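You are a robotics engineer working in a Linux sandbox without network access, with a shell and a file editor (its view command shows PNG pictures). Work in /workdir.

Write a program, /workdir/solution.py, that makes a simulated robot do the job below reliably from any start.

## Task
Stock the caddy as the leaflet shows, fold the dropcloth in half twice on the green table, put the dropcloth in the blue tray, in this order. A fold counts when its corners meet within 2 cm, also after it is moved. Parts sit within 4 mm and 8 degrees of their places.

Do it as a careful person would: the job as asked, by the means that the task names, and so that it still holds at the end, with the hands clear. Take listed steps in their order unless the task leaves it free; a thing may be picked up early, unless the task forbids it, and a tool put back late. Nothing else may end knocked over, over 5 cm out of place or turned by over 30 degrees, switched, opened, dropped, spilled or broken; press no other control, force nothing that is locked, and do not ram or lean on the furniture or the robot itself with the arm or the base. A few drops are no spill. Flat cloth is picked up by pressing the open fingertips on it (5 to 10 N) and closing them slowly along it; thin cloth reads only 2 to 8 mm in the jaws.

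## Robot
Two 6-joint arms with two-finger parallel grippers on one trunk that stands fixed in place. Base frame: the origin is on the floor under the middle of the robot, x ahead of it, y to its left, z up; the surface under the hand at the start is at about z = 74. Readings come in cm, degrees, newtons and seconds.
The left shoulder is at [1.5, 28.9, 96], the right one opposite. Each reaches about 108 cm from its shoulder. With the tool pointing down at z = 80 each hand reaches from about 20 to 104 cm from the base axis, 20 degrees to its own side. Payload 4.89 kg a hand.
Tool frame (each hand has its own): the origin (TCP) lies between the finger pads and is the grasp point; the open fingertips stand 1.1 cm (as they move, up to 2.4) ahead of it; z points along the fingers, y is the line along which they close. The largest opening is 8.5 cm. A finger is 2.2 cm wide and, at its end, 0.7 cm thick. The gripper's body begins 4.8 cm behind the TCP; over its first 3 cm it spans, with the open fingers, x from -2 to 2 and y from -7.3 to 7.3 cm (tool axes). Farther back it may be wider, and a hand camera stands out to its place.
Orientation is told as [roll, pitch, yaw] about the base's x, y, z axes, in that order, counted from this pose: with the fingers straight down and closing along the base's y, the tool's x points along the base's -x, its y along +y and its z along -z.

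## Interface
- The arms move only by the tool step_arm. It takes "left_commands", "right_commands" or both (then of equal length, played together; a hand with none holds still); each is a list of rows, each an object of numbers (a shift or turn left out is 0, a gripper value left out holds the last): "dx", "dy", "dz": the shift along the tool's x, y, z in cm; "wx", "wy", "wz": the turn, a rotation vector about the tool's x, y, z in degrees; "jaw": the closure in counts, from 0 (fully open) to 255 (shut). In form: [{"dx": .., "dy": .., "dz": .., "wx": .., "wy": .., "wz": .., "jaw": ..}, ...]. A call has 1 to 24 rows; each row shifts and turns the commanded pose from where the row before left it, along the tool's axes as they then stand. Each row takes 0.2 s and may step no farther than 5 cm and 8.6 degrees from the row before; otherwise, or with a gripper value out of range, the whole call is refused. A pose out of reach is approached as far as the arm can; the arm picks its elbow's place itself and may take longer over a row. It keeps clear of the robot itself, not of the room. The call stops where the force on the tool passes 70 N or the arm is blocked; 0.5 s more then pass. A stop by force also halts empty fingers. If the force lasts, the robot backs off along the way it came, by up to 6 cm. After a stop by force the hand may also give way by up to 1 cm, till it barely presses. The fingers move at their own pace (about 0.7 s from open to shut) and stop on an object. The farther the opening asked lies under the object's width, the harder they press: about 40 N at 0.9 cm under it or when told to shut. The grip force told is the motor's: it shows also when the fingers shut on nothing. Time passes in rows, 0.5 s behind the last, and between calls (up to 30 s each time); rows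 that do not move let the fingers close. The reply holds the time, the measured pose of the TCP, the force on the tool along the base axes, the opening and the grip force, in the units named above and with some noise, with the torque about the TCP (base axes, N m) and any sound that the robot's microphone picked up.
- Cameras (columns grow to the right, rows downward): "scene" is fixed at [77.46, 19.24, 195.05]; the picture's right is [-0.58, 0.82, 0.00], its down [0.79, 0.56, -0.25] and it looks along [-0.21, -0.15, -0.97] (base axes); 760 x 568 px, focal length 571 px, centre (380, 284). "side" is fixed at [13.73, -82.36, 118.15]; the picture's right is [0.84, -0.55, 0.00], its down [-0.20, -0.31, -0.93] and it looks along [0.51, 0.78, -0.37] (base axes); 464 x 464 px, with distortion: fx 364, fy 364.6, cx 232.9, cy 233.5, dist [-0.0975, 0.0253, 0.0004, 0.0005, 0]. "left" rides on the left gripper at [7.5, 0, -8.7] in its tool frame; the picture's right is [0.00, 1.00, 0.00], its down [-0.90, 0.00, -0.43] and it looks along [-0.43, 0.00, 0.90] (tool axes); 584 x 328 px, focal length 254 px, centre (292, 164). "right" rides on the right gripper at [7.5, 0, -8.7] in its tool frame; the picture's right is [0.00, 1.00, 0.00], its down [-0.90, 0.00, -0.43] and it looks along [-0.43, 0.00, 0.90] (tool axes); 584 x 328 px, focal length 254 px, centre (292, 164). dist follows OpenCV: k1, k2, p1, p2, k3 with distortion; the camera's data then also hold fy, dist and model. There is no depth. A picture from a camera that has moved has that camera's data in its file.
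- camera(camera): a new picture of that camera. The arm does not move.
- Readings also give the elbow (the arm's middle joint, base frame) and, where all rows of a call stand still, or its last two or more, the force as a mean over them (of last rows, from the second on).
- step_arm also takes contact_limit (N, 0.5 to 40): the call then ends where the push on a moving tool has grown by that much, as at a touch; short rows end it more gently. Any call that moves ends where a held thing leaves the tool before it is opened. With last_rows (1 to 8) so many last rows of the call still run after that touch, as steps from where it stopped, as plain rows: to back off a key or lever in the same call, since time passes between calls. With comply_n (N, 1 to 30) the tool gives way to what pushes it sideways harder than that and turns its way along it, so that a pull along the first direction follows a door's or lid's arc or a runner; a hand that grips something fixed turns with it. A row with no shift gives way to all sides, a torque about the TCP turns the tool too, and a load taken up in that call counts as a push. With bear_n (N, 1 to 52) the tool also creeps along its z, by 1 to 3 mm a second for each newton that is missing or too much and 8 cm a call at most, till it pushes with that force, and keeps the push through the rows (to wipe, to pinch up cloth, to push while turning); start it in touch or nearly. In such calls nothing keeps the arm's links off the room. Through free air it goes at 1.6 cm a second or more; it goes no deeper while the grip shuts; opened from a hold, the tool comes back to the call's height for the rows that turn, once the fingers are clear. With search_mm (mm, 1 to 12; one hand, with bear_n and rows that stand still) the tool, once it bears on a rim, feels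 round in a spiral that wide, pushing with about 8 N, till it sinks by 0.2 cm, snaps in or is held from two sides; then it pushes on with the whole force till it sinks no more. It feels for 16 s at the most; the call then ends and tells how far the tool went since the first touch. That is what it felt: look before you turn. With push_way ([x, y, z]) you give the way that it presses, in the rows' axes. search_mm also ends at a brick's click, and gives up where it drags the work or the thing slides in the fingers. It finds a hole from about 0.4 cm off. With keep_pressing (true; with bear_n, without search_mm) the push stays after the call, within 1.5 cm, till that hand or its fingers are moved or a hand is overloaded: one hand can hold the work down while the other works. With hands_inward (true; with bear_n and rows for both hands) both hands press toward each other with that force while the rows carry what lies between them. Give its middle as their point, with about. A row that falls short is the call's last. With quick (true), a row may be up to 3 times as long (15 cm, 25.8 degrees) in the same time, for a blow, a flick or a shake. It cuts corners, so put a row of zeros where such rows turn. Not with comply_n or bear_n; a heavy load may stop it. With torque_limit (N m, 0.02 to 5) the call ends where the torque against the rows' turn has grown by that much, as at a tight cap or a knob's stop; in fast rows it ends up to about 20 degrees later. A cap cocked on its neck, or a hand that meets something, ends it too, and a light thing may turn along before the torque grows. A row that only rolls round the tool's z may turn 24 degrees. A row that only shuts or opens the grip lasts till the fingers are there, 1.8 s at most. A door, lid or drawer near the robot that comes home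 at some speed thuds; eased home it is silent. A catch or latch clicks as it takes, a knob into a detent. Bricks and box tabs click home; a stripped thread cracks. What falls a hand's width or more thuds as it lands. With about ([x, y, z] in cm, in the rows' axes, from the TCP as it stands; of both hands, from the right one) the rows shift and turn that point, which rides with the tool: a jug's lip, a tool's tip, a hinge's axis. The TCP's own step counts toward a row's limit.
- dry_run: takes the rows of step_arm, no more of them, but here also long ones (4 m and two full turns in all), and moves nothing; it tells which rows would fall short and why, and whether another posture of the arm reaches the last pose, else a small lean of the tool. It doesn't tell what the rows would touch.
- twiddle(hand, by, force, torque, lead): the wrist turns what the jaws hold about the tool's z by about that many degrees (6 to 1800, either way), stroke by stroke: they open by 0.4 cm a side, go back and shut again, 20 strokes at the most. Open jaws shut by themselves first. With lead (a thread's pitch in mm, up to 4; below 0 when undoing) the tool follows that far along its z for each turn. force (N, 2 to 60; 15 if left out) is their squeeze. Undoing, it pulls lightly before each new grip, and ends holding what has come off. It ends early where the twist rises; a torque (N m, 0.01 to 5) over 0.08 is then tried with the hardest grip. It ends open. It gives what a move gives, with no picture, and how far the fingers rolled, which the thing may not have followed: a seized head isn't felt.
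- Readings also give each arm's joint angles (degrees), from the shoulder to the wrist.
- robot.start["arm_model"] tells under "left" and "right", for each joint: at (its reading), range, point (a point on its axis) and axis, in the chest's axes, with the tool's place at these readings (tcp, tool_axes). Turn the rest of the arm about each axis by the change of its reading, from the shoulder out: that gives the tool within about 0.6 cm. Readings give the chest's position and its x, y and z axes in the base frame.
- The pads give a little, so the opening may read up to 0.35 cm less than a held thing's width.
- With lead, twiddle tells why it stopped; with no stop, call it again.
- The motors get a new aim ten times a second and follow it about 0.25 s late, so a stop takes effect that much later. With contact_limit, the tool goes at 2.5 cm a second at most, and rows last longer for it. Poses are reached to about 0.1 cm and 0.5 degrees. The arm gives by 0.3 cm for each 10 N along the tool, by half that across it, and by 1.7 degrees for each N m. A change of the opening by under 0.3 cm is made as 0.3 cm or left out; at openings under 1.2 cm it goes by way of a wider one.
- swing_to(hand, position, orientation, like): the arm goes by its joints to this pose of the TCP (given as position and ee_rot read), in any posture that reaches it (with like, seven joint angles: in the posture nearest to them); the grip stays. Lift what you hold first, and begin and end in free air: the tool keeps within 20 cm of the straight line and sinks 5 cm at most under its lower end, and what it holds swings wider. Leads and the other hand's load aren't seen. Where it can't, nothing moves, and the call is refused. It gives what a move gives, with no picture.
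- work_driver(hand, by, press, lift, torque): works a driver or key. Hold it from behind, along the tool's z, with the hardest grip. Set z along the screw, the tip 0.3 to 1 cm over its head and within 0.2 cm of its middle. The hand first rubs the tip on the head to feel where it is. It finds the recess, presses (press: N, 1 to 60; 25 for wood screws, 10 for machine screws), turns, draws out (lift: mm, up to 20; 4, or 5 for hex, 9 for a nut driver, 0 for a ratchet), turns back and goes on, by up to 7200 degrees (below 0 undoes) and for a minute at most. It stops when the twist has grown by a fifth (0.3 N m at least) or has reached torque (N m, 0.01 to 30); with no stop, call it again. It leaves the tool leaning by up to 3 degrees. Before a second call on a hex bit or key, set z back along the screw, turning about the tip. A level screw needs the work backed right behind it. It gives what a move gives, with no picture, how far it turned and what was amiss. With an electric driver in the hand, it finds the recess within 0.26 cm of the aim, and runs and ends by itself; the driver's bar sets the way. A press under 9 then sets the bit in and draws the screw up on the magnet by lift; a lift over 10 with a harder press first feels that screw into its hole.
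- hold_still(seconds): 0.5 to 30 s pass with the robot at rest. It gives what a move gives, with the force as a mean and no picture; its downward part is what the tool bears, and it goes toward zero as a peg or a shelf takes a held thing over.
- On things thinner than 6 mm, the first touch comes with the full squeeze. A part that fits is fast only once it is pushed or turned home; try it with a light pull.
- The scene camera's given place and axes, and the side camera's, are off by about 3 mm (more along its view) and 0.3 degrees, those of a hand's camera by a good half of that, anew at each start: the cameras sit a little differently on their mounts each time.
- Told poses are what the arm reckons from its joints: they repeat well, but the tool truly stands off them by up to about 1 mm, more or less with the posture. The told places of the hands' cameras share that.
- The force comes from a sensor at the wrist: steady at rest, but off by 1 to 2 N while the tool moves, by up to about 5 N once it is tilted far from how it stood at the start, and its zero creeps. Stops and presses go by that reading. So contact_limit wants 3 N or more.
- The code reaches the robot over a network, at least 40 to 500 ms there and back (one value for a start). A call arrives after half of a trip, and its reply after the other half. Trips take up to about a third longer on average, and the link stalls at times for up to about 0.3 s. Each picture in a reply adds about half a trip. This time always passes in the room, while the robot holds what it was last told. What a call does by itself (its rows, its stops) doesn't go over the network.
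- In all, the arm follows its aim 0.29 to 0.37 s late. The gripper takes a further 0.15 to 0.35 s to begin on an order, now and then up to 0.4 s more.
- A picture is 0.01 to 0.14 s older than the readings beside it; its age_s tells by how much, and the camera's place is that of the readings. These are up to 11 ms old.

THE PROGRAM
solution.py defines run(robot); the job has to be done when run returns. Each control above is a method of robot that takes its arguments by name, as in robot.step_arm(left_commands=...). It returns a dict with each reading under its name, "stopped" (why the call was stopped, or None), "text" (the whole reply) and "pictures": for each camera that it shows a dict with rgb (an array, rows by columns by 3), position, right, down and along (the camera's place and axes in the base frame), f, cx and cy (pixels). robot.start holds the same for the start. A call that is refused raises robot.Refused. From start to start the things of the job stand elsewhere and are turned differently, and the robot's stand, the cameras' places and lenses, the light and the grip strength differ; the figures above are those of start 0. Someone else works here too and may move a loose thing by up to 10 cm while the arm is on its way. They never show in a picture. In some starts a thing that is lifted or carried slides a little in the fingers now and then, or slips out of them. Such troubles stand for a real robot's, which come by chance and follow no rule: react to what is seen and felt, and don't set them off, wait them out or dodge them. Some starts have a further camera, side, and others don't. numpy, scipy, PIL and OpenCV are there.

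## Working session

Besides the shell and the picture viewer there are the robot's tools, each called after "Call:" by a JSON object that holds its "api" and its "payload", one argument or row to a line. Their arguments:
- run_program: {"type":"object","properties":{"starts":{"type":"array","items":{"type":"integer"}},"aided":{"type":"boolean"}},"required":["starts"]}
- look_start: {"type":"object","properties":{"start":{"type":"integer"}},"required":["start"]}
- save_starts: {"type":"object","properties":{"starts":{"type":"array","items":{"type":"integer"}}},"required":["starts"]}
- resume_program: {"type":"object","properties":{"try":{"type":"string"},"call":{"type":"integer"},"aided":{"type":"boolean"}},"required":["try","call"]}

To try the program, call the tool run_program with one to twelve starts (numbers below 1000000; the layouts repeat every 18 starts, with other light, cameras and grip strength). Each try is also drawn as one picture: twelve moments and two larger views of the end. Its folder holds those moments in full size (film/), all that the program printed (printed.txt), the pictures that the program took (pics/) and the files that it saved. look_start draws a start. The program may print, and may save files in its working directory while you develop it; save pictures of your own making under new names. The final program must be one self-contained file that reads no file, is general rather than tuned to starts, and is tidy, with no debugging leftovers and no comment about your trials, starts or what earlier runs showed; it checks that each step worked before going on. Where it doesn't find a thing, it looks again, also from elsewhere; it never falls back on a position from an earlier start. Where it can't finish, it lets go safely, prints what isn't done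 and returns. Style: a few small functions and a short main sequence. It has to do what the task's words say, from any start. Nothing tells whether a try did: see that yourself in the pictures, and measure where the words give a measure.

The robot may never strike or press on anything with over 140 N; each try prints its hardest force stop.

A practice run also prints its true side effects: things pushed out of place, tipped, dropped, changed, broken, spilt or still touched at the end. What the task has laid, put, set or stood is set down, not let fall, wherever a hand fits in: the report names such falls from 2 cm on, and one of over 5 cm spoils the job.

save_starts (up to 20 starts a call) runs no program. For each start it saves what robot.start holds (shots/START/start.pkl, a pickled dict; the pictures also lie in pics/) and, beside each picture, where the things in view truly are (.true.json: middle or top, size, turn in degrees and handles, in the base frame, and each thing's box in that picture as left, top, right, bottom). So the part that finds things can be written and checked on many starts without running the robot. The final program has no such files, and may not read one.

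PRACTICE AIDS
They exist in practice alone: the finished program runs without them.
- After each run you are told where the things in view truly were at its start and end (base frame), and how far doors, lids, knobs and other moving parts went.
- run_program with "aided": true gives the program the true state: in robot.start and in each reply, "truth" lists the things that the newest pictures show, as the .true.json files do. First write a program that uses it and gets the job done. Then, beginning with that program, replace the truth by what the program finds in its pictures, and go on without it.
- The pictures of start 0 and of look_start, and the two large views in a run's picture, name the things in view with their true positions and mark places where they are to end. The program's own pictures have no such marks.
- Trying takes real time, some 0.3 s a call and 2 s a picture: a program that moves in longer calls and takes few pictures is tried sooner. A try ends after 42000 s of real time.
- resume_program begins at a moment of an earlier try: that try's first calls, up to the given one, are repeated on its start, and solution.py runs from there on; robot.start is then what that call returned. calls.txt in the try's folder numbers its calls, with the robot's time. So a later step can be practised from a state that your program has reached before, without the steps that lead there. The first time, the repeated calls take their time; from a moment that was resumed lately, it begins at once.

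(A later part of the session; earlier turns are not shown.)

```bash
cd /workdir && cat src/p1_core.py src/p2_vision.py
```

```text
"""Stock the paint caddy, fold the dropcloth twice and lay it in the blue tray.

Lengths are in cm, angles in degrees and forces in N. Places are in the base frame.
"""
from collections import namedtuple
from itertools import islice, product

import cv2
import numpy as np
from scipy.spatial.transform import Rotation

HANDS = LEFT, RIGHT = "left", "right"
SIDE, OTHER = {LEFT: 1, RIGHT: -1}, {LEFT: RIGHT, RIGHT: LEFT}
SHOULDER = {LEFT: np.array([6.0, 42.0]), RIGHT: np.array([6.0, -42.0])}
TABLE = 74.0
CAMERA_MOUNT = np.array([7.5, 0.0, -8.8])


class Setback(Exception):
    """A step did not work out; it may be tried again."""


class Unfinished(Exception):
    """A step of the job could not be done."""


# ---------------------------------------------------------------- geometry

Pose = namedtuple("Pose", "place axes")
Solid = namedtuple("Solid", "xy yaw half radius bottom top lean", defaults=[0])


def vec(*values):
    return np.hstack(values).astype(float)


def norm(vectors):
    return np.linalg.norm(vectors, axis=-1)


def unit(vectors):
    return vectors / np.maximum(norm(vectors), 1e-9)[..., None]


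def wrap(angle, period=360):
    return (angle + period / 2) % period - period / 2


def heading(direction):
    return np.degrees(np.arctan2(direction[1], direction[0]))


def toward(angle):
    return vec(np.cos(np.radians(angle)), np.sin(np.radians(angle)))


def turn(rotation_vector):
    return Rotation.from_rotvec(rotation_vector, degrees=True).as_matrix()


def spin(yaw):
    return turn([0, 0, yaw])


def tool_axes(yaw=0, pitch=0, roll=0):
    """Axes of a tool that points down at zero angles."""
    return spin(yaw) @ turn([0, pitch, 0]) @ turn([roll, 0, 0]) @ np.diag([-1.0, 1.0, -1.0])


def turn_between(axes, other):
    return Rotation.from_matrix(axes.T @ other).as_rotvec(degrees=True)


def compose(outer, inner):
    return Pose(outer.place + outer.axes @ inner.place, outer.axes @ inner.axes)


def relative(origin, pose):
    return Pose(origin.axes.T @ (pose.place - origin.place), origin.axes.T @ pose.axes)


def shifted(pose, shift):
    return Pose(pose.place + shift, pose.axes)


def at_height(pose, z):
    return Pose(vec(pose.place[:2], z), pose.axes)


def between(start, end, share):
    return Pose(start.place + (end.place - start.place) * share,
                start.axes @ turn(turn_between(start.axes, end.axes) * share))


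def spread_out(pose, points):
    """Points given in a pose's own frame, in the base frame."""
    return pose.place + points @ pose.axes.T


def placed(points, xy, yaw, z=0.0):
    return points @ spin(yaw).T + vec(xy, z)


def gap(points, solids):
    """Distance from each point to the nearest upright rounded box, negative inside one."""
    nearest = np.full(points.shape[:-1], 99.0)
    for solid in solids:
        offset = points[..., :2] - solid.xy - (points[..., 2:] - solid.bottom) * (solid.lean, 0)
        beyond = np.abs(offset @ spin(solid.yaw)[:2, :2]) - solid.half
        side = norm(np.maximum(beyond, 0)) + np.minimum(beyond.max(-1), 0) - solid.radius
        height = np.maximum(points[..., 2] - solid.top, solid.bottom - points[..., 2])
        nearest = np.minimum(nearest, np.maximum(side, height))
    return nearest


def ring(radius, z, x=0.0, y=0.0, count=48):
    """A level circle as edge pieces, each a point and its neighbour along the edge."""
    angle = np.linspace(0, 2 * np.pi, count, endpoint=False)[:, None] + [0, 0.01]
    return np.stack([x + radius * np.cos(angle), y + radius * np.sin(angle), z + 0 * angle], -1)


def line(start, end, spacing=0.4):
    """A straight edge as edge pieces."""
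    start, end = vec(*start), vec(*end)
    count = max(2, round(norm(end - start) / spacing))
    share = np.linspace(0, 1, count + 2)[1:-1, None] + [0, 0.001]
    return start + share[..., None] * (end - start)


def frame(half_x, half_y, z, x=0.0, y=0.0):
    """A level rectangle as edge pieces."""
    corners = [(x + i * half_x, y + j * half_y, z) for i, j in ((1, 1), (-1, 1), (-1, -1), (1, -1))]
    return np.concatenate([line(corners[k - 1], corners[k]) for k in range(4)])


# ---------------------------------------------------------------- the gripper's shape

def fingertip(width):
    """How far the fingertips stand ahead of the TCP at this opening."""
    return float(np.interp(width, [0, 1.8, 3.1, 4.5, 5.8, 7.2, 8.5], [2.47, 2.47, 2.38, 2.24, 1.97, 1.6, 1.13]))


def finger_sections(width):
    """Corners of cross-sections through both fingers, in the tool frame."""
    tip, inner, knuckle = fingertip(width), width / 2, 6.3 + 0.14 * width
    sections = [(tip, 1.1, inner, inner + 0.75), (tip - 0.7, 1.1, inner, inner + 1.35),
                (tip - 2.2, 1.1, inner, inner + 1.35), (tip - 3.8, 1.1, inner, inner + 1.35),
                (tip - 4.7, 1.9, inner, inner + 3.1), (-4.8, 1.9, 0.7, (inner + 3.1 + knuckle) / 2),
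                (-6.7, 1.9, 0, knuckle), (-9.6, 1.9, 0, knuckle)]
    return np.array([[[(x, side * y, z) for x in (-half, half) for y in (near, far)]
                      for z, half, near, far in sections] for side in (-1, 1)])


def hand_points(width):
    """Points on the outside of the gripper, its camera and the wrist, in the tool frame."""
    corners = finger_sections(width).reshape(-1, 4, 3)
    fingers = [(corners[:, i] + corners[:, j]) / 2 for i in range(4) for j in range(i, 4)]
    wrist = [ring(4.3, z, count=12)[:, 0] for z in (-8, -12, -16, -20, -25, -30)]
    camera = list(product((-5.3, 6, 8, 10), (-2.2, 0, 2.2), (-8, -12)))
    return np.concatenate(fingers + wrist + [camera])


def forearm_room(hand, tool, solids):
    """How far the forearm's end keeps from the solids; it comes down low when the tool leans outward."""
    wrist = tool.place - 24.2 * tool.axes[:, 2]
    out = wrist[:2] - SHOULDER[hand]
    across = vec(toward(heading(out) + SIDE[hand] * np.degrees(np.arcsin(min(1, 13.4 / norm(out)))) + 90), 0)
    joint = wrist - 10 * unit(np.cross(tool.axes[:, 2], across))
    return gap(joint + across * SIDE[hand] * vec(-4, 1, 6, 11, 16)[:, None], solids).min() - 8


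# ---------------------------------------------------------------- moving

def row_between(start, end):
    step = vec(relative(start, end).place, turn_between(start.axes, end.axes))
    return dict(zip(("dx", "dy", "dz", "wx", "wy", "wz"), step.tolist()))


def jaw_counts(width):
    return int(np.clip(round((8.52 - width) / 0.0334), 0, 255))


class Arms:
    """Both arms, with the poses they were last told and their latest readings."""

    def __init__(self, robot):
        self.robot, self.reading = robot, robot.start
        self.aim = {hand: self.pose(hand) for hand in (LEFT, RIGHT)}
        self.camera_error = {hand: np.zeros(6) for hand in (LEFT, RIGHT)}

    def pose(self, hand):
        return Pose(vec(*self.reading[hand + "_position"]), tool_axes(*self.reading[hand + "_ee_rot"][::-1]))

    def width(self, hand):
        return self.reading[hand + "_grip_width"]

    def squeeze(self, hand):
        return self.reading[hand + "_grip_force"]

    def force(self, hand):
        return vec(*self.reading[hand + "_ft_force"])

    def look(self, hand):
        data = self.robot.camera(camera=hand)["pictures"][hand]
        return Picture(data, self.pose(hand), self.width(hand)).correct(self.camera_error[hand])

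    def reaches(self, ways):
        """Whether the hands can pass through their lists of poses."""
        rows = {hand + "_commands": [row_between(*pair) for pair in zip([self.aim[hand]] + way, way)]
                for hand, way in ways.items()}
        try:
            return "short" not in self.robot.dry_run(**rows)["text"]
        except self.robot.Refused:
            return False

    def send(self, rows, **options):
        self.reading = self.robot.step_arm(**{hand + "_commands": rows[hand] for hand in rows}, **options)
        note(self.reading, rows, options)

    def follow(self, ways, step=4.5, width=None, **options):
        """Move the hands together through their lists of poses; tells whether they got to the end."""
        if not self.reaches(ways):
            raise Setback("a pose is out of reach")
        tracks = {hand: [self.aim[hand]] for hand in ways}
        for leg, stride in enumerate(np.broadcast_to(step, len(next(iter(ways.values()))))):
            ends = {hand: (tracks[hand][-1], way[leg]) for hand, way in ways.items()}
            count = 1 + int(max(max(norm(b.place - a.place) / stride, norm(turn_between(a.axes, b.axes)) / 8)
                                for a, b in ends.values()))
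            for hand in ways:
                tracks[hand] += [between(*ends[hand], (k + 1) / count) for k in range(count)]
        for first in range(1, len(next(iter(tracks.values()))), 24):
            pieces = {hand: [self.aim[hand]] + track[first:first + 24] for hand, track in tracks.items()}
            jaw = {} if width is None else {"jaw": jaw_counts(width)}
            self.send({hand: [row_between(*pair) | jaw for pair in zip(piece, piece[1:])]
                       for hand, piece in pieces.items()}, **options)
            if not all([self.arrived(hand, piece[-1]) for hand, piece in pieces.items()]):
                return False
        return True

    def arrived(self, hand, aim):
        """Bring the hand's aim up to date after a call, and tell whether the hand got there."""
        pose = self.pose(hand)
        miss = max(norm(pose.place - aim.place), norm(turn_between(pose.axes, aim.axes)) / 4)
        failed = bool(self.reading["stopped"]) or miss > 1.2
        self.aim[hand] = pose if failed or (miss > 0.2 and norm(self.force(hand)) < 2.5) else aim
        return not failed

    def go(self, ways, **options):
        """Like follow, for moves that nothing should stop."""
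        if not self.follow(ways, **options):
            raise Setback(self.reading["stopped"] or "a move fell short")

    def move(self, hand, *poses, **options):
        self.go({hand: list(poses)}, **options)

    def feel(self, hand, *poses, limit=6, step=0.45):
        """Move slowly and stop at a touch; tells whether the way was free."""
        return self.follow({hand: list(poses)}, step=step, contact_limit=limit)

    def grip(self, hands, width):
        self.send({hand: [{"jaw": jaw_counts(width)}] for hand in hands})

    def view(self, hand, eye, yaw=0, pitch=15, width=None):
        """A picture from eye, or from as near to it as the arm reaches."""
        for lean, back in ((0, 0), (12, 0), (24, 2), (24, 8), (36, 14)):
            axes = tool_axes(yaw, pitch - lean)
            pose = Pose(vec(*eye) - (back, 0, 0) - axes @ CAMERA_MOUNT, axes)
            if self.reaches({hand: [pose]}):
                self.move(hand, pose, width=width)
                break
        return self.look(hand)


# ---------------------------------------------------------------- pictures

PRIOR_WEIGHT = 2.0


class Picture:
    """A picture from a hand's camera, with the fingers masked out."""

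    def __init__(self, data, tool, width):
        self.rgb = np.asarray(data["rgb"], np.float32)
        self.tool = tool
        self.told = Pose(vec(*data["position"]), np.array([data[k] for k in ("right", "down", "along")]).T)
        self.focal, self.centre = data["f"], vec(data["cx"], data["cy"])
        self.correct(np.zeros(6))
        self.free = np.ones(self.rgb.shape[:2], np.uint8)
        for finger in spread_out(tool, finger_sections(width)):
            for pair in zip(finger, finger[1:]):
                self.hide(np.concatenate(pair))
        self.free = cv2.erode(self.free, np.ones((11, 11), np.uint8))

    def hide(self, corners):
        """Mask out a convex body."""
        cv2.fillConvexPoly(self.free, cv2.convexHull(self.pixels(corners).clip(-2e4, 2e4).astype(np.int32)), 0)

    def correct(self, error):
        """Allow for the camera's shift and turn on its mount."""
        self.eye = self.told.place + self.told.axes @ error[:3]
        self.axes = self.told.axes @ turn(error[3:])
        return self

    def pixels(self, points):
        local = (points - self.eye) @ self.axes
        return self.centre + self.focal * local[..., :2] / np.maximum(local[..., 2:], 0.1)

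    def shows(self, points, solids=()):
        """Which points are in the picture and hidden neither by the fingers nor by the solids."""
        seen = sample(self.free, self.pixels(points), cv2.BORDER_CONSTANT) > 0
        if solids:
            sight = points[:, None] + unit(self.eye - points)[:, None] * np.arange(0.6, 16, 0.4)[:, None]
            seen &= gap(sight, solids).min(1) > 0.15
        return seen

    def colours(self, points):
        return sample(self.rgb, self.pixels(points))


def sample(image, pixels, border=cv2.BORDER_REPLICATE):
    grid = (pixels - 0.5).reshape(len(pixels), -1, 2).astype(np.float32)
    values = cv2.remap(image, grid, None, cv2.INTER_LINEAR, borderMode=border)
    return values.reshape(pixels.shape[:-1] + image.shape[2:])


def level_grid(centre, half, z, cell):
    """Points of a level grid; its rows run along x and its columns along y."""
    x, y = (c + np.arange(-h, h + cell / 2, cell) for c, h in zip(centre, half))
    return np.stack(np.meshgrid(x, y, [z], indexing="ij"), -1)[:, :, 0]


def edge_directions(picture, grid):
    """The doubled direction of the colour edges on a grid, as complex numbers no longer than 1."""
    image = np.log(cv2.GaussianBlur(picture.rgb, (0, 0), 0.8) + 12)
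    view = sample(image, picture.pixels(grid))
    slope = np.gradient(view, axis=0) + 1j * np.gradient(view, axis=1)
    energy = (np.abs(slope) ** 2).sum(-1)
    seen = picture.shows(grid)
    noise = 12 * np.median(energy[seen]) if seen.any() else 1
    return seen * (slope ** 2).sum(-1) / (energy + noise + 1e-9), seen.astype(np.float32)


def match_level(pictures, grid, outline, yaws):
    """For each yaw and grid point: how many pieces of a level outline lie on edges, and how many are seen."""
    cell = grid[1, 0, 0] - grid[0, 0, 0]
    field, cover = map(sum, zip(*(edge_directions(picture, grid) for picture in pictures)))
    size = int(norm(outline[..., :2]).max() / cell) + 1
    sums = []
    for yaw in yaws:
        edges = placed(outline, (0, 0), yaw)
        along = unit(edges[:, 1] - edges[:, 0]) @ (1, 1j, 0)
        kernel = np.zeros((2 * size + 1,) * 2, complex)
        kernel[tuple(np.round(edges[:, 0, :2].T / cell).astype(int) + size)] = -along ** 2
        sums.append((correlate(field.real, kernel.real) + correlate(field.imag, kernel.imag),
                     np.maximum(correlate(cover, np.abs(kernel)), 0.7 * np.abs(kernel).sum())))
    return np.array(sums)


def correlate(image, kernel):
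    return cv2.filter2D(image.astype(np.float32), -1, kernel.astype(np.float32), borderType=cv2.BORDER_CONSTANT)


def best_matches(pictures, centre, half, cell, outline, yaws=(0,), count=1):
    """The best separate places in a region for an outline made of level edges, as (score, xy, yaw)."""
    grid = level_grid(centre, np.add(half, norm(outline[..., :2]).max()), 0, cell)
    levels = np.round(outline[:, 0, 2] * 2)
    sums = sum(match_level(pictures, grid + vec(0, 0, part[:, 0, 2].mean()), part, yaws)
               for part in (outline[levels == level] for level in set(levels)))
    scores = sums[:, 0] / sums[:, 1]
    score = np.where((np.abs(grid[..., :2] - centre) <= half).all(-1), scores.max(0), -1)
    matches = []
    for _ in range(count):
        peak = np.unravel_index(score.argmax(), score.shape)
        matches.append((score[peak], grid[peak][:2], yaws[scores.argmax(0)[peak]]))
        score[norm(grid - grid[peak]) < 1.5] = -1
    return matches


def nearest_edges(picture, edges, reach):
    """For each edge piece: the colour edge across it in the picture, its normal and its weight."""
    pixels = picture.pixels(edges)
    along = unit(pixels[:, 1] - pixels[:, 0])
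    normal = along @ [[0, 1], [-1, 0]]
    steps = np.arange(-reach - 1.5, reach + 1.6, 0.5)
    strip = normal[:, None, None] * steps[:, None, None] + along[:, None, None] * vec(-2, -1, 0, 1, 2)[:, None]
    profile = sample(picture.rgb, pixels[:, :1, None] + strip).mean(2)
    slope, steps = norm(profile[:, 4:] - profile[:, :-4]), steps[2:-2]
    before, middle, after = slope[:, :-2], slope[:, 1:-1], slope[:, 2:]
    peaks = middle * (middle >= np.maximum(before, after)) * np.exp(-(steps[1:-1] / reach) ** 2)
    best = np.arange(len(edges)), peaks.argmax(1)
    offset = steps[1:-1][best[1]] + 0.25 * ((after - before) / (2 * middle - before - after + 1e-6))[best].clip(-1, 1)
    weight = (peaks[best] > 0) * middle[best] ** 2 / (middle[best] ** 2 + 8 ** 2)
    return pixels[:, 0] + normal * offset[:, None], normal, weight


def fit_edges(model, guess, spread, solids=(), reaches=(5, 3, 2)):
    """Fit the numbers of model(numbers) -> [(picture, edge pieces)] to the pictures' edges.

    Returns the numbers and the share of the visible edge pieces that agree with them.
    """
    numbers = np.array(guess, float)

    def misfits(trial):
        return np.concatenate([((picture.pixels(edges[seen, 0]) - target) * normal).sum(1)
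                               for (picture, edges), (seen, target, normal, _) in zip(model(trial), found)])

    for reach in reaches:
        found = []
        for picture, edges in model(numbers):
            seen = picture.shows(edges[:, 0], solids)
            found.append((seen, *(values[seen] for values in nearest_edges(picture, edges, reach))))
        weight = np.concatenate([entry[3] for entry in found])
        if len(weight) < 15:
            return numbers, 0.0
        for _ in range(4):
            misfit = misfits(numbers)
            slopes = np.transpose([(misfits(numbers + step) - misfit) * 100 for step in np.diag(spread) / 100])
            trust = weight / (1 + (misfit * 4 / reach) ** 2)
            curvature = slopes.T * trust @ slopes + np.eye(len(numbers)) * PRIOR_WEIGHT
            pull = slopes.T * trust @ misfit + (numbers - guess) / spread * PRIOR_WEIGHT
            numbers = numbers - np.linalg.solve(curvature, pull) * spread
    return numbers, float(np.mean(weight * (np.abs(misfits(numbers)) < 1.2)))
```

```bash
cd /workdir && cat src/p3_parts.py src/p4_stock.py
```

```text
# ---------------------------------------------------------------- the caddy and its parts

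Shape = namedtuple("Shape", "half radius height top spots tolerance width depth")

POT = Shape((0, 0), 2.17, 5.8, np.concatenate([ring(1.81, 5.84), ring(2.19, 5.78)]), ring(1.2, 5.8),
            (0.22, 0.22, 2.5), 4.48, 2.2)
SLEEVE = Shape((0, 0), 1.745, 10, np.concatenate([ring(1.74, 10), ring(0.44, 9.83, count=12)]), ring(1.1, 10),
               (0.32, 0.4, 2.5), 3.5, 3.6)
BOTTLE = Shape((0, 0), 1.78, 10, ring(1.055, 10), ring(0.6, 10), (0.4, 0.8, 9), 3.5, 4.8)
TAPE = Shape((0, 0), 5.0, 3.6, np.concatenate([ring(5, 3.6, count=72), ring(3.8, 3.6)]), ring(4.45, 3.6),
             (0.25, 0.25, 2.5), 1.24, 1.7)
BLOCK = Shape((4.62, 1.24), 0, 6.6, frame(4.62, 1.24, 6.56), frame(3.5, 0.6, 6.6), (0.1, 0.12, 1.2), 2.5, 3.0)

WELL_X, WELLS_Y = -4.6, (9.6, 3.2, -3.2, -9.6)
HUB, SLOT, PEGS = (4.0, 0.0), (3.8, -10.0), ((6.8, 9.81), (1.0, 9.81))
CADDY_FLOOR, CADDY_TOP = TABLE + 0.9, TABLE + 3.0
SHELF_TOP = TABLE + 10.0
GOOD_FIT, FAIR_FIT = 0.8, 0.52
STANDING = (1, 1, 0.01, 0.03, 0.03, 5)
CADDY_FRONT = np.concatenate([frame(0.81, 2.6, CADDY_TOP, -8.13, y) for y in WELLS_Y]
                             + [ring(2.3, CADDY_TOP, WELL_X, y, 32) for y in WELLS_Y]
                             + [frame(3.8, 13.02, CADDY_TOP, -5.41)])
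CADDY_EDGES = np.concatenate([CADDY_FRONT, ring(3.62, TABLE + 2.35, *HUB), ring(1.95, TABLE + 2.35, *HUB, 32),
                              line((9.2, -7, CADDY_FLOOR), (9.2, 13, CADDY_FLOOR)),
                              line((-1, 13, CADDY_FLOOR), (9.2, 13, CADDY_FLOOR))])


def tint(colour):
    """Redness, blueness and brightness of a colour, on a log scale."""
    red, green, blue = np.log(np.moveaxis(colour, -1, 0) + 4)
    return np.stack([red - green, blue - green, (red + green + blue) / 3], -1)


def patch_tints(picture, caddy):
    """The tints of the colour patches in front of the wells."""
    spots = [placed(frame(0.4, 2, CADDY_TOP, -8.13, y)[:, 0], caddy[:2], caddy[2]) for y in WELLS_Y]
    return tint(np.array([np.median(picture.colours(points), axis=0) for points in spots]))


def outline(shape, eye):
    """The edges of a part that can be seen from eye, all in the part's own frame."""
    body = 7.6 if shape is BOTTLE else 4.2 if shape is POT else shape.height
    if shape is BLOCK:
        foot = frame(*shape.half, 0.05)
        corners = [vec(4.6, 1.16) * sign for sign in product((-1, 1), repeat=2)]
        corners = [corner for corner in corners if ((eye[:2] - corner) * corner > 0).any()]
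    else:
        foot = ring(shape.radius, 0.05, count=72)
        aside = np.degrees(np.arccos(min(1, shape.radius / norm(eye[:2]))))
        corners = [shape.radius * toward(heading(eye) + side * aside) for side in (-1, 1) if aside]
    outward = (foot[:, 1] - foot[:, 0])[:, [1, 0]] * (1, -1)
    foot = foot[(outward * (eye - foot[:, 0])[:, :2]).sum(1) > 0]
    return np.concatenate([shape.top, foot] + [line((*c, 0), (*c, body)) for c in corners])


def fit_part(pictures, shape, pose, spread, solids=()):
    """Refine a part's pose (the middle of its foot, and its axes); returns it with the fit's quality.

    The spread allows for shifts and turns along the tool's axes and for a squeeze between its fingers.
    """
    outlines = [outline(shape, (picture.eye - pose.place) @ pose.axes) for picture in pictures]
    tcp, (_, across, _) = pictures[0].tool.place, pictures[0].tool.axes.T
    axes = pictures[0].tool.axes if len(spread) > 6 else np.eye(3)
    pivot = tcp if len(spread) > 6 else pose.place

    def moved(numbers):
        rotation = turn(axes @ numbers[3:6])
        return Pose(pivot + axes @ numbers[:3] + rotation @ (pose.place - pivot), rotation @ pose.axes)

    def model(numbers):
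        trial = moved(numbers)
        shapes = [spread_out(trial, edges) for edges in outlines]
        return [(picture, edges - numbers[6:].sum() * ((edges - tcp) @ across)[..., None] * across)
                for picture, edges in zip(pictures, shapes)]

    guess = vec(np.zeros(6), spread[6:])
    numbers, quality = fit_edges(model, guess, vec(*spread), solids, (7, 5, 3, 2))
    return moved(numbers), quality


def best_fit(pictures, shape, poses, spread, solids=()):
    """Fit a part from the first guess and, unless that fit is clearly good, from all the others too."""
    best = fit_part(pictures, shape, poses[0], spread, solids)
    if best[1] > GOOD_FIT:
        return best
    other = max((fit_part(pictures, shape, pose, spread, solids) for pose in poses[1:]), key=lambda fit: fit[1])
    return other if other[1] > best[1] + 0.04 else best


def has_colour(pictures, part, pose):
    """Whether the top of a thing at this pose has the part's colour rather than that of one like it."""
    spots = spread_out(pose, part.shape.spots[:, 0])
    colours = np.concatenate([picture.colours(spots)[picture.shows(spots)] for picture in pictures])
    if len(colours) < 8:
        return False
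    colour = np.median(colours, axis=0)
    misses = norm((tint(colour) - [part.tint, *part.rivals]) / part.shape.tolerance)
    glare = colour.max() > 235
    return misses[0] < (2.6 if glare else 1.15) and misses[0] == misses.min()


def find_standing(pictures, part, centre, half, cell):
    """Poses at which such a part stands upright in a region, the best first."""
    shape, found = part.shape, []
    yaws = range(-90, 90, 4) if shape is BLOCK else (0,)
    for score, xy, yaw in best_matches(pictures, centre, half, cell, shape.top + (0, 0, TABLE), yaws, 70):
        poses = [Pose(vec(xy + shift, TABLE), spin(yaw)) for shift in around(0.45)]
        if score > 0.2 and len(found) < 12 and has_colour(pictures, part, poses[0]):
            pose, quality = best_fit(pictures, shape, poses, STANDING)
            found.append((score + quality, Pose(vec(pose.place[:2], TABLE), spin(heading(pose.axes[:, 0])))))
    note("found", part.name, [(round(score, 2), pose.place[:2]) for score, pose in found[:3]])
    return [pose for score, pose in sorted(found, key=lambda entry: -entry[0]) if score > 1]


def around(distance):
    return [vec(0, 0)] + [distance * toward(angle) for angle in (0, 180, 90, 270, 45, 225, 135, 315)]


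def find_in_hand(picture, shape, held):
    """A held part's pose in the tool frame, starting from its last known one, and the fit's quality."""
    tool = picture.tool
    guesses = [Pose(turn([0, lean, 0]) @ held.place + (shift, 0, slide), turn([0, lean, 0]) @ held.axes)
               for lean, shift in ((0, 0), (0, -0.5), (0, 0.5), (-8, 0), (8, 0), (-16, 0), (16, 0))
               for slide in (0, 0.5, 1, 1.5, 2, 2.5)]
    spread = (0.2, 0.05, 0.15, 0.3, 1, 2 if shape is TAPE else 0.3, 0.06 if shape is TAPE else 1e-4)
    pose, quality = best_fit([picture], shape, [compose(tool, guess) for guess in guesses], spread)
    return relative(tool, pose), quality


def find_caddy(pictures, centre, half):
    """The caddy's x, y and yaw in a region, or None."""
    score, xy, yaw = best_matches(pictures, centre, half, 0.2, CADDY_FRONT, range(-45, 46, 3))[0]
    caddy, quality = fit_caddy(pictures, vec(xy, yaw))
    note("caddy found", score, caddy, quality)
    return caddy if quality > 0.6 else None


def fit_caddy(pictures, caddy, solids=()):
    def model(numbers):
        return [(picture, placed(CADDY_EDGES, numbers[:2], numbers[2])) for picture in pictures]

    return fit_edges(model, caddy, vec(1, 1, 3), solids, (7, 5, 3, 2))


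def calibrate(pictures, caddy):
    """The caddy's pose and how the camera sits on its mount, from views of the caddy from several sides."""
    def model(numbers):
        return [(picture.correct(numbers[3:]), placed(CADDY_EDGES, numbers[:2], numbers[2])) for picture in pictures]

    spread = vec(1, 1, 3, 0.2, 0.2, 0.2, 0.3, 0.3, 0.3)
    numbers, quality = fit_edges(model, vec(caddy, np.zeros(6)), spread, (), (7, 5, 3, 2))
    note("calibrated", numbers, quality)
    if quality < 0.65:
        raise Setback("the views of the caddy do not agree")
    return numbers[:3], numbers[3:]


def find_furniture(pictures, caddy):
    """The table's near right corner and the middle of the leaflet shelf's front edge."""
    corner = np.concatenate([line((0, 0, TABLE), (0, 50, TABLE)), line((0, 0, TABLE), (35, 0, TABLE))])
    table = best_matches(pictures, caddy[:2] + (-19, -24), (9, 11), 0.25, corner)[0][1]
    grid = level_grid(table + (48, 23), (8, 14), SHELF_TOP - 1.8, 0.2)
    brightness = np.ma.masked_array([tint(picture.colours(grid))[..., 2] for picture in pictures],
                                    [~picture.shows(grid) for picture in pictures])
    out_of_shade = np.ma.median(brightness[:, 4:] - brightness[:, :-4], axis=(0, 2))
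    front = grid[out_of_shade.argmax(), 0, 0]
    ends = np.concatenate([line((0, 22.4, SHELF_TOP), (3.5, 22.4, SHELF_TOP), 0.2),
                           line((0, -22.4, SHELF_TOP), (2, -22.4, SHELF_TOP), 0.2),
                           line((0, 20.4, SHELF_TOP), (0, 22.4, SHELF_TOP), 0.2)])
    return table, best_matches(pictures, vec(front, table[1] + 23), (0.08, 10), 0.15, ends)[0][1]

# ---------------------------------------------------------------- stocking the caddy

CARRY = TABLE + 14
Grasp = namedtuple("Grasp", "tool hover over exit")


class Part:
    """A part, its seat in the caddy's frame, and the height at which it meets that seat."""

    def __init__(self, name, shape, colour, seat, rim, rivals=()):
        self.name, self.shape, self.tint, self.rivals = name, shape, colour, rivals
        self.seat, self.rim = vec(*seat), rim
        self.pose, self.held, self.seated = None, None, False


def leaflet_parts(patches):
    """The parts in the leaflet's order; each pot belongs in the well behind the patch of its colour."""
    white = patches[(patches[:, 2] - norm(patches[:, :2])).argmax()]
    return [Part("sanding block", BLOCK, white + (0.03, -0.02, -1.1), SLOT, CADDY_TOP),
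            Part("tape roll", TAPE, white + (-0.49, 0.49, -0.4), HUB, TABLE + 2.4),
            Part("filler bottle", BOTTLE, white + (0.62, -0.85, -0.7), HUB, TABLE + 2.4),
            *(Part("roller sleeve", SLEEVE, white + (0.03, -0.58, -0.4), peg, TABLE + 6) for peg in PEGS),
            *(Part("sample pot", POT, patch, (WELL_X, y), CADDY_TOP, patches) for patch, y in zip(patches, WELLS_Y))]


def solid_of(shape, pose):
    radius = shape.radius + 0.07 * (shape is POT)
    return Solid(pose.place[:2], heading(pose.axes[:, 0]), vec(*shape.half), radius,
                 pose.place[2], pose.place[2] + shape.height)


class Bench:
    """Where the caddy, the parts and the furniture were last seen."""

    def __init__(self, caddy, corner, shelf, parts):
        self.caddy, self.corner, self.shelf, self.parts, self.tray = caddy, corner, shelf, parts, None

    def in_caddy(self, xy, z):
        return Pose(placed(vec(*xy, z), self.caddy[:2], self.caddy[2]), spin(self.caddy[2]))

    def caddy_solids(self):
        blocks = [((0, 0), (9.2, 13), 0, CADDY_FLOOR), ((-5.4, 0), (3.8, 13), 0, CADDY_TOP),
                  (SLOT, (5.2, 1.9), 0, CADDY_TOP), *((peg, (0, 0), 0.35, TABLE + 6) for peg in PEGS)]
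        return [Solid(self.in_caddy(xy, 0).place[:2], self.caddy[2], vec(*half), radius, TABLE, top)
                for xy, half, radius, top in blocks]

    def stocked_caddy(self):
        return Solid(self.caddy[:2], self.caddy[2], vec(9.2, 13), 0, TABLE, CADDY_FLOOR + 10)

    def part_solids(self, without=None):
        poses = [(part, self.in_caddy(part.seat, CADDY_FLOOR) if part.seated else part.pose) for part in self.parts]
        return [solid_of(part.shape, pose) for part, pose in poses if pose and part is not without]

    def furniture(self):
        """The table, and the leaflet's stand with its shelf, legs and sloping board."""
        return [Solid(self.corner + (35, 63), 0, vec(35, 63), 0, 0, TABLE),
                Solid(self.shelf + (10, 0), 0, vec(10, 22.4), 0, SHELF_TOP - 1.8, SHELF_TOP),
                Solid(self.shelf + (12.5, 0), 0, vec(10, 20), 0, TABLE, SHELF_TOP),
                Solid(self.shelf + (11, 0), 0, vec(10, 21.5), 0, SHELF_TOP, SHELF_TOP + 27, 0.72)]

    def solids(self, without=None):
        return self.furniture() + self.caddy_solids() + self.part_solids(without)


def survey_views(arms, caddy):
    """Pictures that together cover the table around the caddy."""
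    rise(arms, RIGHT)
    eyes = ((2, 4, 38, 18), (4, 25, 40, 15), (18, 22, 40, 10), (18, 4, 40, 10), (22, -9, 35, 12))
    return [arms.view(RIGHT, vec(caddy[:2] + (x, y), TABLE + z), 0, pitch, 1.5) for x, y, z, pitch in eyes]


def rise(arms, hand, height=CARRY + 4.5):
    """Lift a hand over the things on the table; near an end of its reach it is drawn toward the middle."""
    if arms.aim[hand].place[2] < height - 0.5:
        inward = vec(unit(SHOULDER[hand] + (50, 0) - arms.aim[hand].place[:2]), 0)
        poses = [shifted(at_height(arms.aim[hand], height), inward * draw) for draw in (0, 4, 9)]
        arms.move(hand, next((pose for pose in poses if arms.reaches({hand: [pose]})), poses[0]), step=3)


def study_bench(arms):
    """Find the caddy, calibrate the right camera on it, then find the furniture and the parts."""
    for eye in ((42, -35), (58, -35), (45, -10), (35, -55), (45, 15)):
        first = arms.view(RIGHT, vec(*eye, TABLE + 48), width=1.5)
        caddy = find_caddy([first], vec(*eye) + (8, 0), (28, 32))
        if caddy is not None:
            break
    else:
        raise Setback("the caddy was not found")
    views = ((-3, -4, 30, 70, 15), (-3, 4, 30, -70, 15), (-5, 0, 34, 0, 20))
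    close = [arms.view(RIGHT, vec(caddy[:2] + (x, y), TABLE + z), yaw, pitch) for x, y, z, yaw, pitch in views]
    wide = survey_views(arms, caddy)
    caddy, arms.camera_error[RIGHT] = calibrate([first, wide[0], *close], caddy)
    pictures = [picture.correct(arms.camera_error[RIGHT]) for picture in [first, *close, *wide]]
    bench = Bench(caddy, *find_furniture(pictures, caddy), leaflet_parts(patch_tints(close[-1], caddy)))
    note("bench", bench.caddy, bench.corner - caddy[:2], bench.shelf - caddy[:2])
    find_parts(pictures, bench)
    return bench


def find_parts(pictures, bench):
    """Note where each part that is not yet seated stands."""
    low, high = bench.corner + (2.6, -1), vec(bench.shelf[0] + 2, bench.caddy[1] + 45)
    for part in bench.parts:
        part.pose = None
    for part in bench.parts:
        if not part.seated:
            others = bench.part_solids()
            found = find_standing(pictures, part, (low + high) / 2, (high - low) / 2, 0.2)
            part.pose = next((pose for pose in found if gap(pose.place + (0, 0, 2), others) > 1), None)


def survey(arms, bench):
    pictures = survey_views(arms, bench.caddy)
    locate_caddy(pictures[0], bench, bench.part_solids())
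    find_parts(pictures, bench)


def locate_caddy(picture, bench, solids):
    caddy, quality = fit_caddy([picture], bench.caddy, solids)
    note("caddy", caddy, quality)
    if quality < 0.6:
        caddy = find_caddy([picture], bench.caddy[:2], (13, 13))
    if caddy is None:
        raise Setback("the caddy is not where it was")
    bench.caddy = caddy


def locate_part(arms, part):
    """Measure a part from close above."""
    if part.pose is None:
        raise Setback("it was not found")
    rise(arms, RIGHT)
    picture = arms.view(RIGHT, vec(part.pose.place[:2] - (8, 0), TABLE + 26.5), 0, 0, part.shape.width + 1.4)
    found = find_standing([picture], part, part.pose.place[:2], (1.5, 1.5), 0.1)
    if not found:
        raise Setback("it is no longer where it was")
    part.pose = found[0]


def grasp_poses(shape, pose, lean):
    """Tool poses that would hold a standing part, each with a cost for being awkward or off the wanted lean."""
    yaws, offsets, rolls = range(-120, 121, 15), (0,), (0,)
    if shape is BLOCK:
        yaws = [wrap(heading(pose.axes[:, 0]) + flip) for flip in (0, 180)]
        offsets, rolls = (0, -1.5, 1.5, -3, 3, -3.8, 3.8), (0, -7, 7)
    sides = (-4.38, 4.38) if shape is TAPE else (0,)
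    pitches = (0, -15, 15, -30, 30, -45, 45, -60, 60)
    for yaw, pitch, roll, offset, side, share in product(yaws, pitches, rolls, offsets, sides, (1, 0.7)):
        axes = tool_axes(yaw, pitch, roll)
        pad = pose.place + placed(vec(offset, side, shape.height - shape.depth * share + 1), (0, 0), yaw)
        cost = abs(yaw) / 400 + abs(offset) / 15 + abs(pitch - lean) / 50 + 0.5 * bool(pitch - lean or roll) + 0.7 * (1 - share)
        yield cost, Pose(pad - axes[:, 2] * (fingertip(shape.width) - 1), axes)


def check_grasp(bench, part, tool):
    """The way to and from a grasp, and the least room that the hand and the part have on it."""
    shape, solids = part.shape, bench.solids(part)
    hand = spread_out(tool, hand_points(shape.width + 1.4))
    body = hand[(hand - tool.place) @ tool.axes[:, 2] < -5]
    back = -6 * tool.axes[:, 2]
    over = back + (0, 0, max(0, CARRY - hand[:, 2].min() - back[2]))
    room = min(gap(hand, solids).min(), gap(body, [solid_of(shape, part.pose)]).min(), forearm_room(RIGHT, tool, solids),
               *(gap(hand + back + (over - back) * share, solids).min() for share in (0, 0.3, 0.6)))
    rim = spread_out(part.pose, shape.top[:, 0])
    overlap = rim[:, 0].max() - bench.shelf[0] + 1.2 if rim[:, 1].min() < bench.shelf[1] + 23.5 else 0
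    exits = [vec(0, 0, 0.4)]
    if overlap > 0:
        exits = [vec(-overlap, overlap * slant, 0.4) for slant in (0, -0.6, 0.6, -1.2, 1.2, -2, 2)]
    both = np.concatenate([hand, rim])
    rooms = [min(gap(both + way + (0, 0, lift), solids).min() for lift in (0, 3, 6)) for way in exits]
    best = int(np.argmax(np.minimum(rooms, 0.8)))
    return min(room, rooms[best]), Grasp(tool, shifted(tool, back), shifted(tool, over), exits[best])


def plan_grasp(arms, bench, part, lean=0):
    """The least awkward grasp that has room and is in reach, or None."""
    rated = []
    for cost, tool in sorted(grasp_poses(part.shape, part.pose, lean), key=lambda entry: entry[0]):
        if len(rated) > 6 and max(entry[0] for entry in rated) > 1.1 - cost:
            break
        room, grasp = check_grasp(bench, part, tool)
        if room > 0.25:
            rated.append((min(room, 1.1) - cost, room, grasp))
    for _, room, grasp in sorted(rated, key=lambda entry: -entry[0])[:25]:
        if arms.reaches({RIGHT: [grasp.over, grasp.hover, grasp.tool, shifted(grasp.tool, grasp.exit + (0, 0, CARRY - TABLE))]}):
            note("grasp", part.name, room, grasp.tool.place, grasp.tool.axes[:, 2], heading(-grasp.tool.axes[:, 0]), grasp.exit)
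            return grasp
    return None


def holds(arms, part):
    return abs(arms.width(RIGHT) - part.shape.width) < 0.4 and arms.squeeze(RIGHT) > 4


def pick_up(arms, part, grasp):
    """Take a part and lift it over the others; its pose in the tool frame goes into part.held."""
    shape = part.shape
    arms.move(RIGHT, grasp.over, width=shape.width + 1.4)
    if arms.feel(RIGHT, grasp.hover, grasp.tool):
        guesses = [shifted(part.pose, vec(shift, 0)) for shift in around(0.4)]
        pose, quality = best_fit([arms.look(RIGHT)], shape, guesses, STANDING)
        note("before closing", pose.place - part.pose.place, quality)
        if quality > FAIR_FIT - 0.1 and norm(pose.place - part.pose.place) < 0.6:
            arms.grip([RIGHT], shape.width - (0.4 if shape is TAPE else 0.7))
    if not holds(arms, part):
        arms.grip([RIGHT], shape.width + 1.4)
        arms.move(RIGHT, grasp.hover, grasp.over, step=1.5)
        raise Setback("the fingers did not get hold of it")
    part.held, part.pose = relative(grasp.tool, part.pose), None
    out = shifted(grasp.tool, grasp.exit)
    up = shifted(out, (0, 0, CARRY - TABLE - grasp.exit[2]))
    arms.move(RIGHT, out, out, up, up, step=(0.8, 1, 3, 1))


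def carrying(held, pose):
    """The tool pose that brings a held part to this pose."""
    return compose(pose, relative(held, Pose(np.zeros(3), np.eye(3))))


def plan_release(arms, bench, part, spot, turns):
    """Of the part's possible turns at a spot, the one that leaves the hand most room; None if there is none."""
    hand, solids, rated = hand_points(part.shape.width + 0.8), bench.solids(part), []
    for angle in turns:
        tool = carrying(part.held, Pose(spot.place, spot.axes @ spin(angle)))
        room = min(gap(spread_out(tool, hand), solids).min(), forearm_room(RIGHT, tool, solids))
        if room > 0.05:
            rated.append((min(room, 0.7) - abs(wrap(heading(tool.axes[:, 1]) - 90)) / 100, angle, tool))
    for _, angle, tool in sorted(rated, key=lambda entry: -entry[0])[:12]:
        if arms.reaches({RIGHT: [shifted(tool, (0, 0, CARRY - spot.place[2])), tool]}):
            return angle
    return None


def measure_held(arms, bench, part):
    """Measure the part in the fingers and the caddy under it in one picture."""
    if not holds(arms, part):
        raise Setback("it slipped out of the fingers")
    picture = arms.look(RIGHT)
    held, quality = find_in_hand(picture, part.shape, part.held)
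    note("held", held.place - part.held.place, turn_between(part.held.axes, held.axes), quality)
    if quality > FAIR_FIT:
        part.held = held
    locate_caddy(picture, bench, bench.part_solids() + [solid_of(part.shape, compose(picture.tool, part.held))])


def insert(arms, bench, part):
    """Lower the held part into its seat; tells whether it went in."""
    turns = (0, 180) if part.shape is BLOCK else range(0, 360, 5)
    angle = plan_release(arms, bench, part, bench.in_caddy(part.seat, CADDY_FLOOR), turns)
    if angle is None:
        return False

    def tool(xy, z):
        spot = bench.in_caddy(xy, z)
        return carrying(part.held, Pose(spot.place, spot.axes @ spin(angle)))

    for shift in [vec(0, 0), *around(0.14)[:5]]:
        arms.move(RIGHT, tool((WELL_X, part.seat[1]), CARRY), step=4)
        measure_held(arms, bench, part)
        above, start = tool(part.seat + shift, CARRY), tool(part.seat + shift, part.rim + 0.7)
        arms.move(RIGHT, above, above, start, step=2.5)
        error = vec((compose(arms.pose(RIGHT), part.held).place - compose(start, part.held).place)[:2], 0)
        end = shifted(tool(part.seat + shift, CADDY_FLOOR - 0.7), -error)
        arms.feel(RIGHT, shifted(start, -error), end, limit=5, step=0.3)
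        foot = compose(arms.pose(RIGHT), part.held).place[2]
        note("insert", part.name, shift, error, foot)
        if holds(arms, part) and foot < (part.rim + 0.35 if part.shape is TAPE else CADDY_FLOOR + 0.8):
            return True
        arms.move(RIGHT, above, above, step=2)
    return False


def let_go(arms, part):
    arms.grip([RIGHT], part.shape.width + 0.8)
    part.held = None
    clear = shifted(arms.aim[RIGHT], -6 * arms.aim[RIGHT].axes[:, 2])
    arms.move(RIGHT, clear, at_height(clear, max(clear.place[2], CARRY + 4.5)), step=(2, 3))


def set_aside(arms, bench, part):
    """Stand the held part on the roomiest free spot of the table."""
    spots = level_grid(bench.caddy[:2] + (13, 12), (14, 18), TABLE + 2, 2).reshape(-1, 3)
    shelf = Solid(bench.shelf + (7, 0), 0, vec(10, 24), 0, TABLE, SHELF_TOP)
    cloth_side = Solid(bench.caddy[:2] + (0, 56), 0, vec(60, 30), 0, TABLE, SHELF_TOP)
    room = gap(spots, bench.caddy_solids()[1:] + bench.part_solids(part) + [shelf, cloth_side]
               + [bench.caddy_solids()[0]._replace(top=SHELF_TOP)])
    for index in np.argsort(-room)[:40]:
        spot = Pose(vec(spots[index, :2], TABLE), np.eye(3))
        angle = plan_release(arms, bench, part, spot, (0, 180) if part.shape is BLOCK else range(0, 360, 15))
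        if angle is not None:
            down = carrying(part.held, Pose(spot.place, spin(angle)))
            above = shifted(down, (0, 0, CARRY - TABLE))
            arms.move(RIGHT, at_height(arms.aim[RIGHT], max(arms.aim[RIGHT].place[2], above.place[2])), above, above,
                      shifted(down, (0, 0, 2.5)), step=3)
            arms.feel(RIGHT, shifted(down, (0, 0, -0.3)), limit=4, step=0.3)
            part.pose = Pose(spot.place, spin(angle))
            return let_go(arms, part)
    raise Unfinished(f"there is no room to put the {part.name} down")


def is_seated(pictures, bench, part):
    seat = bench.in_caddy(part.seat, CADDY_FLOOR)
    pose, quality = fit_part(pictures, part.shape, seat, (0.3, 0.3, 0.2, 1, 1, 2), bench.part_solids(part))
    note("seated?", part.name, pose.place - seat.place, quality)
    return quality > 0.42 and norm(pose.place - seat.place) < 0.7


def make_room(arms, bench, part):
    """Move the nearest loose neighbour of a part out of the way."""
    others = [other for other in bench.parts if other.pose and other is not part]
    for other in sorted(others, key=lambda other: norm(other.pose.place - part.pose.place))[:2]:
        locate_part(arms, other)
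        grasp = plan_grasp(arms, bench, other)
        if grasp:
            pick_up(arms, other, grasp)
            return set_aside(arms, bench, other)
    raise Setback("there is no room to take hold of it")


def advance(arms, bench, part):
    """Bring a part into its seat, or at least a step nearer to that."""
    locate_part(arms, part)
    upright = Pose(bench.in_caddy(part.seat, CADDY_FLOOR + part.shape.height - part.shape.depth + 1).place, tool_axes())
    lean = 0 if arms.reaches({RIGHT: [at_height(upright, CARRY), upright]}) else 15
    grasp = plan_grasp(arms, bench, part, lean)
    if grasp is None:
        return make_room(arms, bench, part)
    pick_up(arms, part, grasp)
    if grasp.tool.axes[2, 2] > -toward(lean + 2)[0] or not insert(arms, bench, part):
        return set_aside(arms, bench, part)
    let_go(arms, part)
    part.seated = is_seated([arms.look(RIGHT)], bench, part)


def recover(arms, bench):
    """After a setback: put down what is held and look the table over again."""
    for part in bench.parts:
        if part.held and holds(arms, part):
            set_aside(arms, bench, part)
        part.held = None
    survey(arms, bench)


def stock_caddy(arms, bench):
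    for part in bench.parts:
        for _ in range(7):
            try:
                advance(arms, bench, part)
            except Setback as setback:
                print(f"{part.name}: {setback}")
                recover(arms, bench)
            if part.seated:
                break
        else:
            raise Unfinished(f"the {part.name} is not in the caddy")
```

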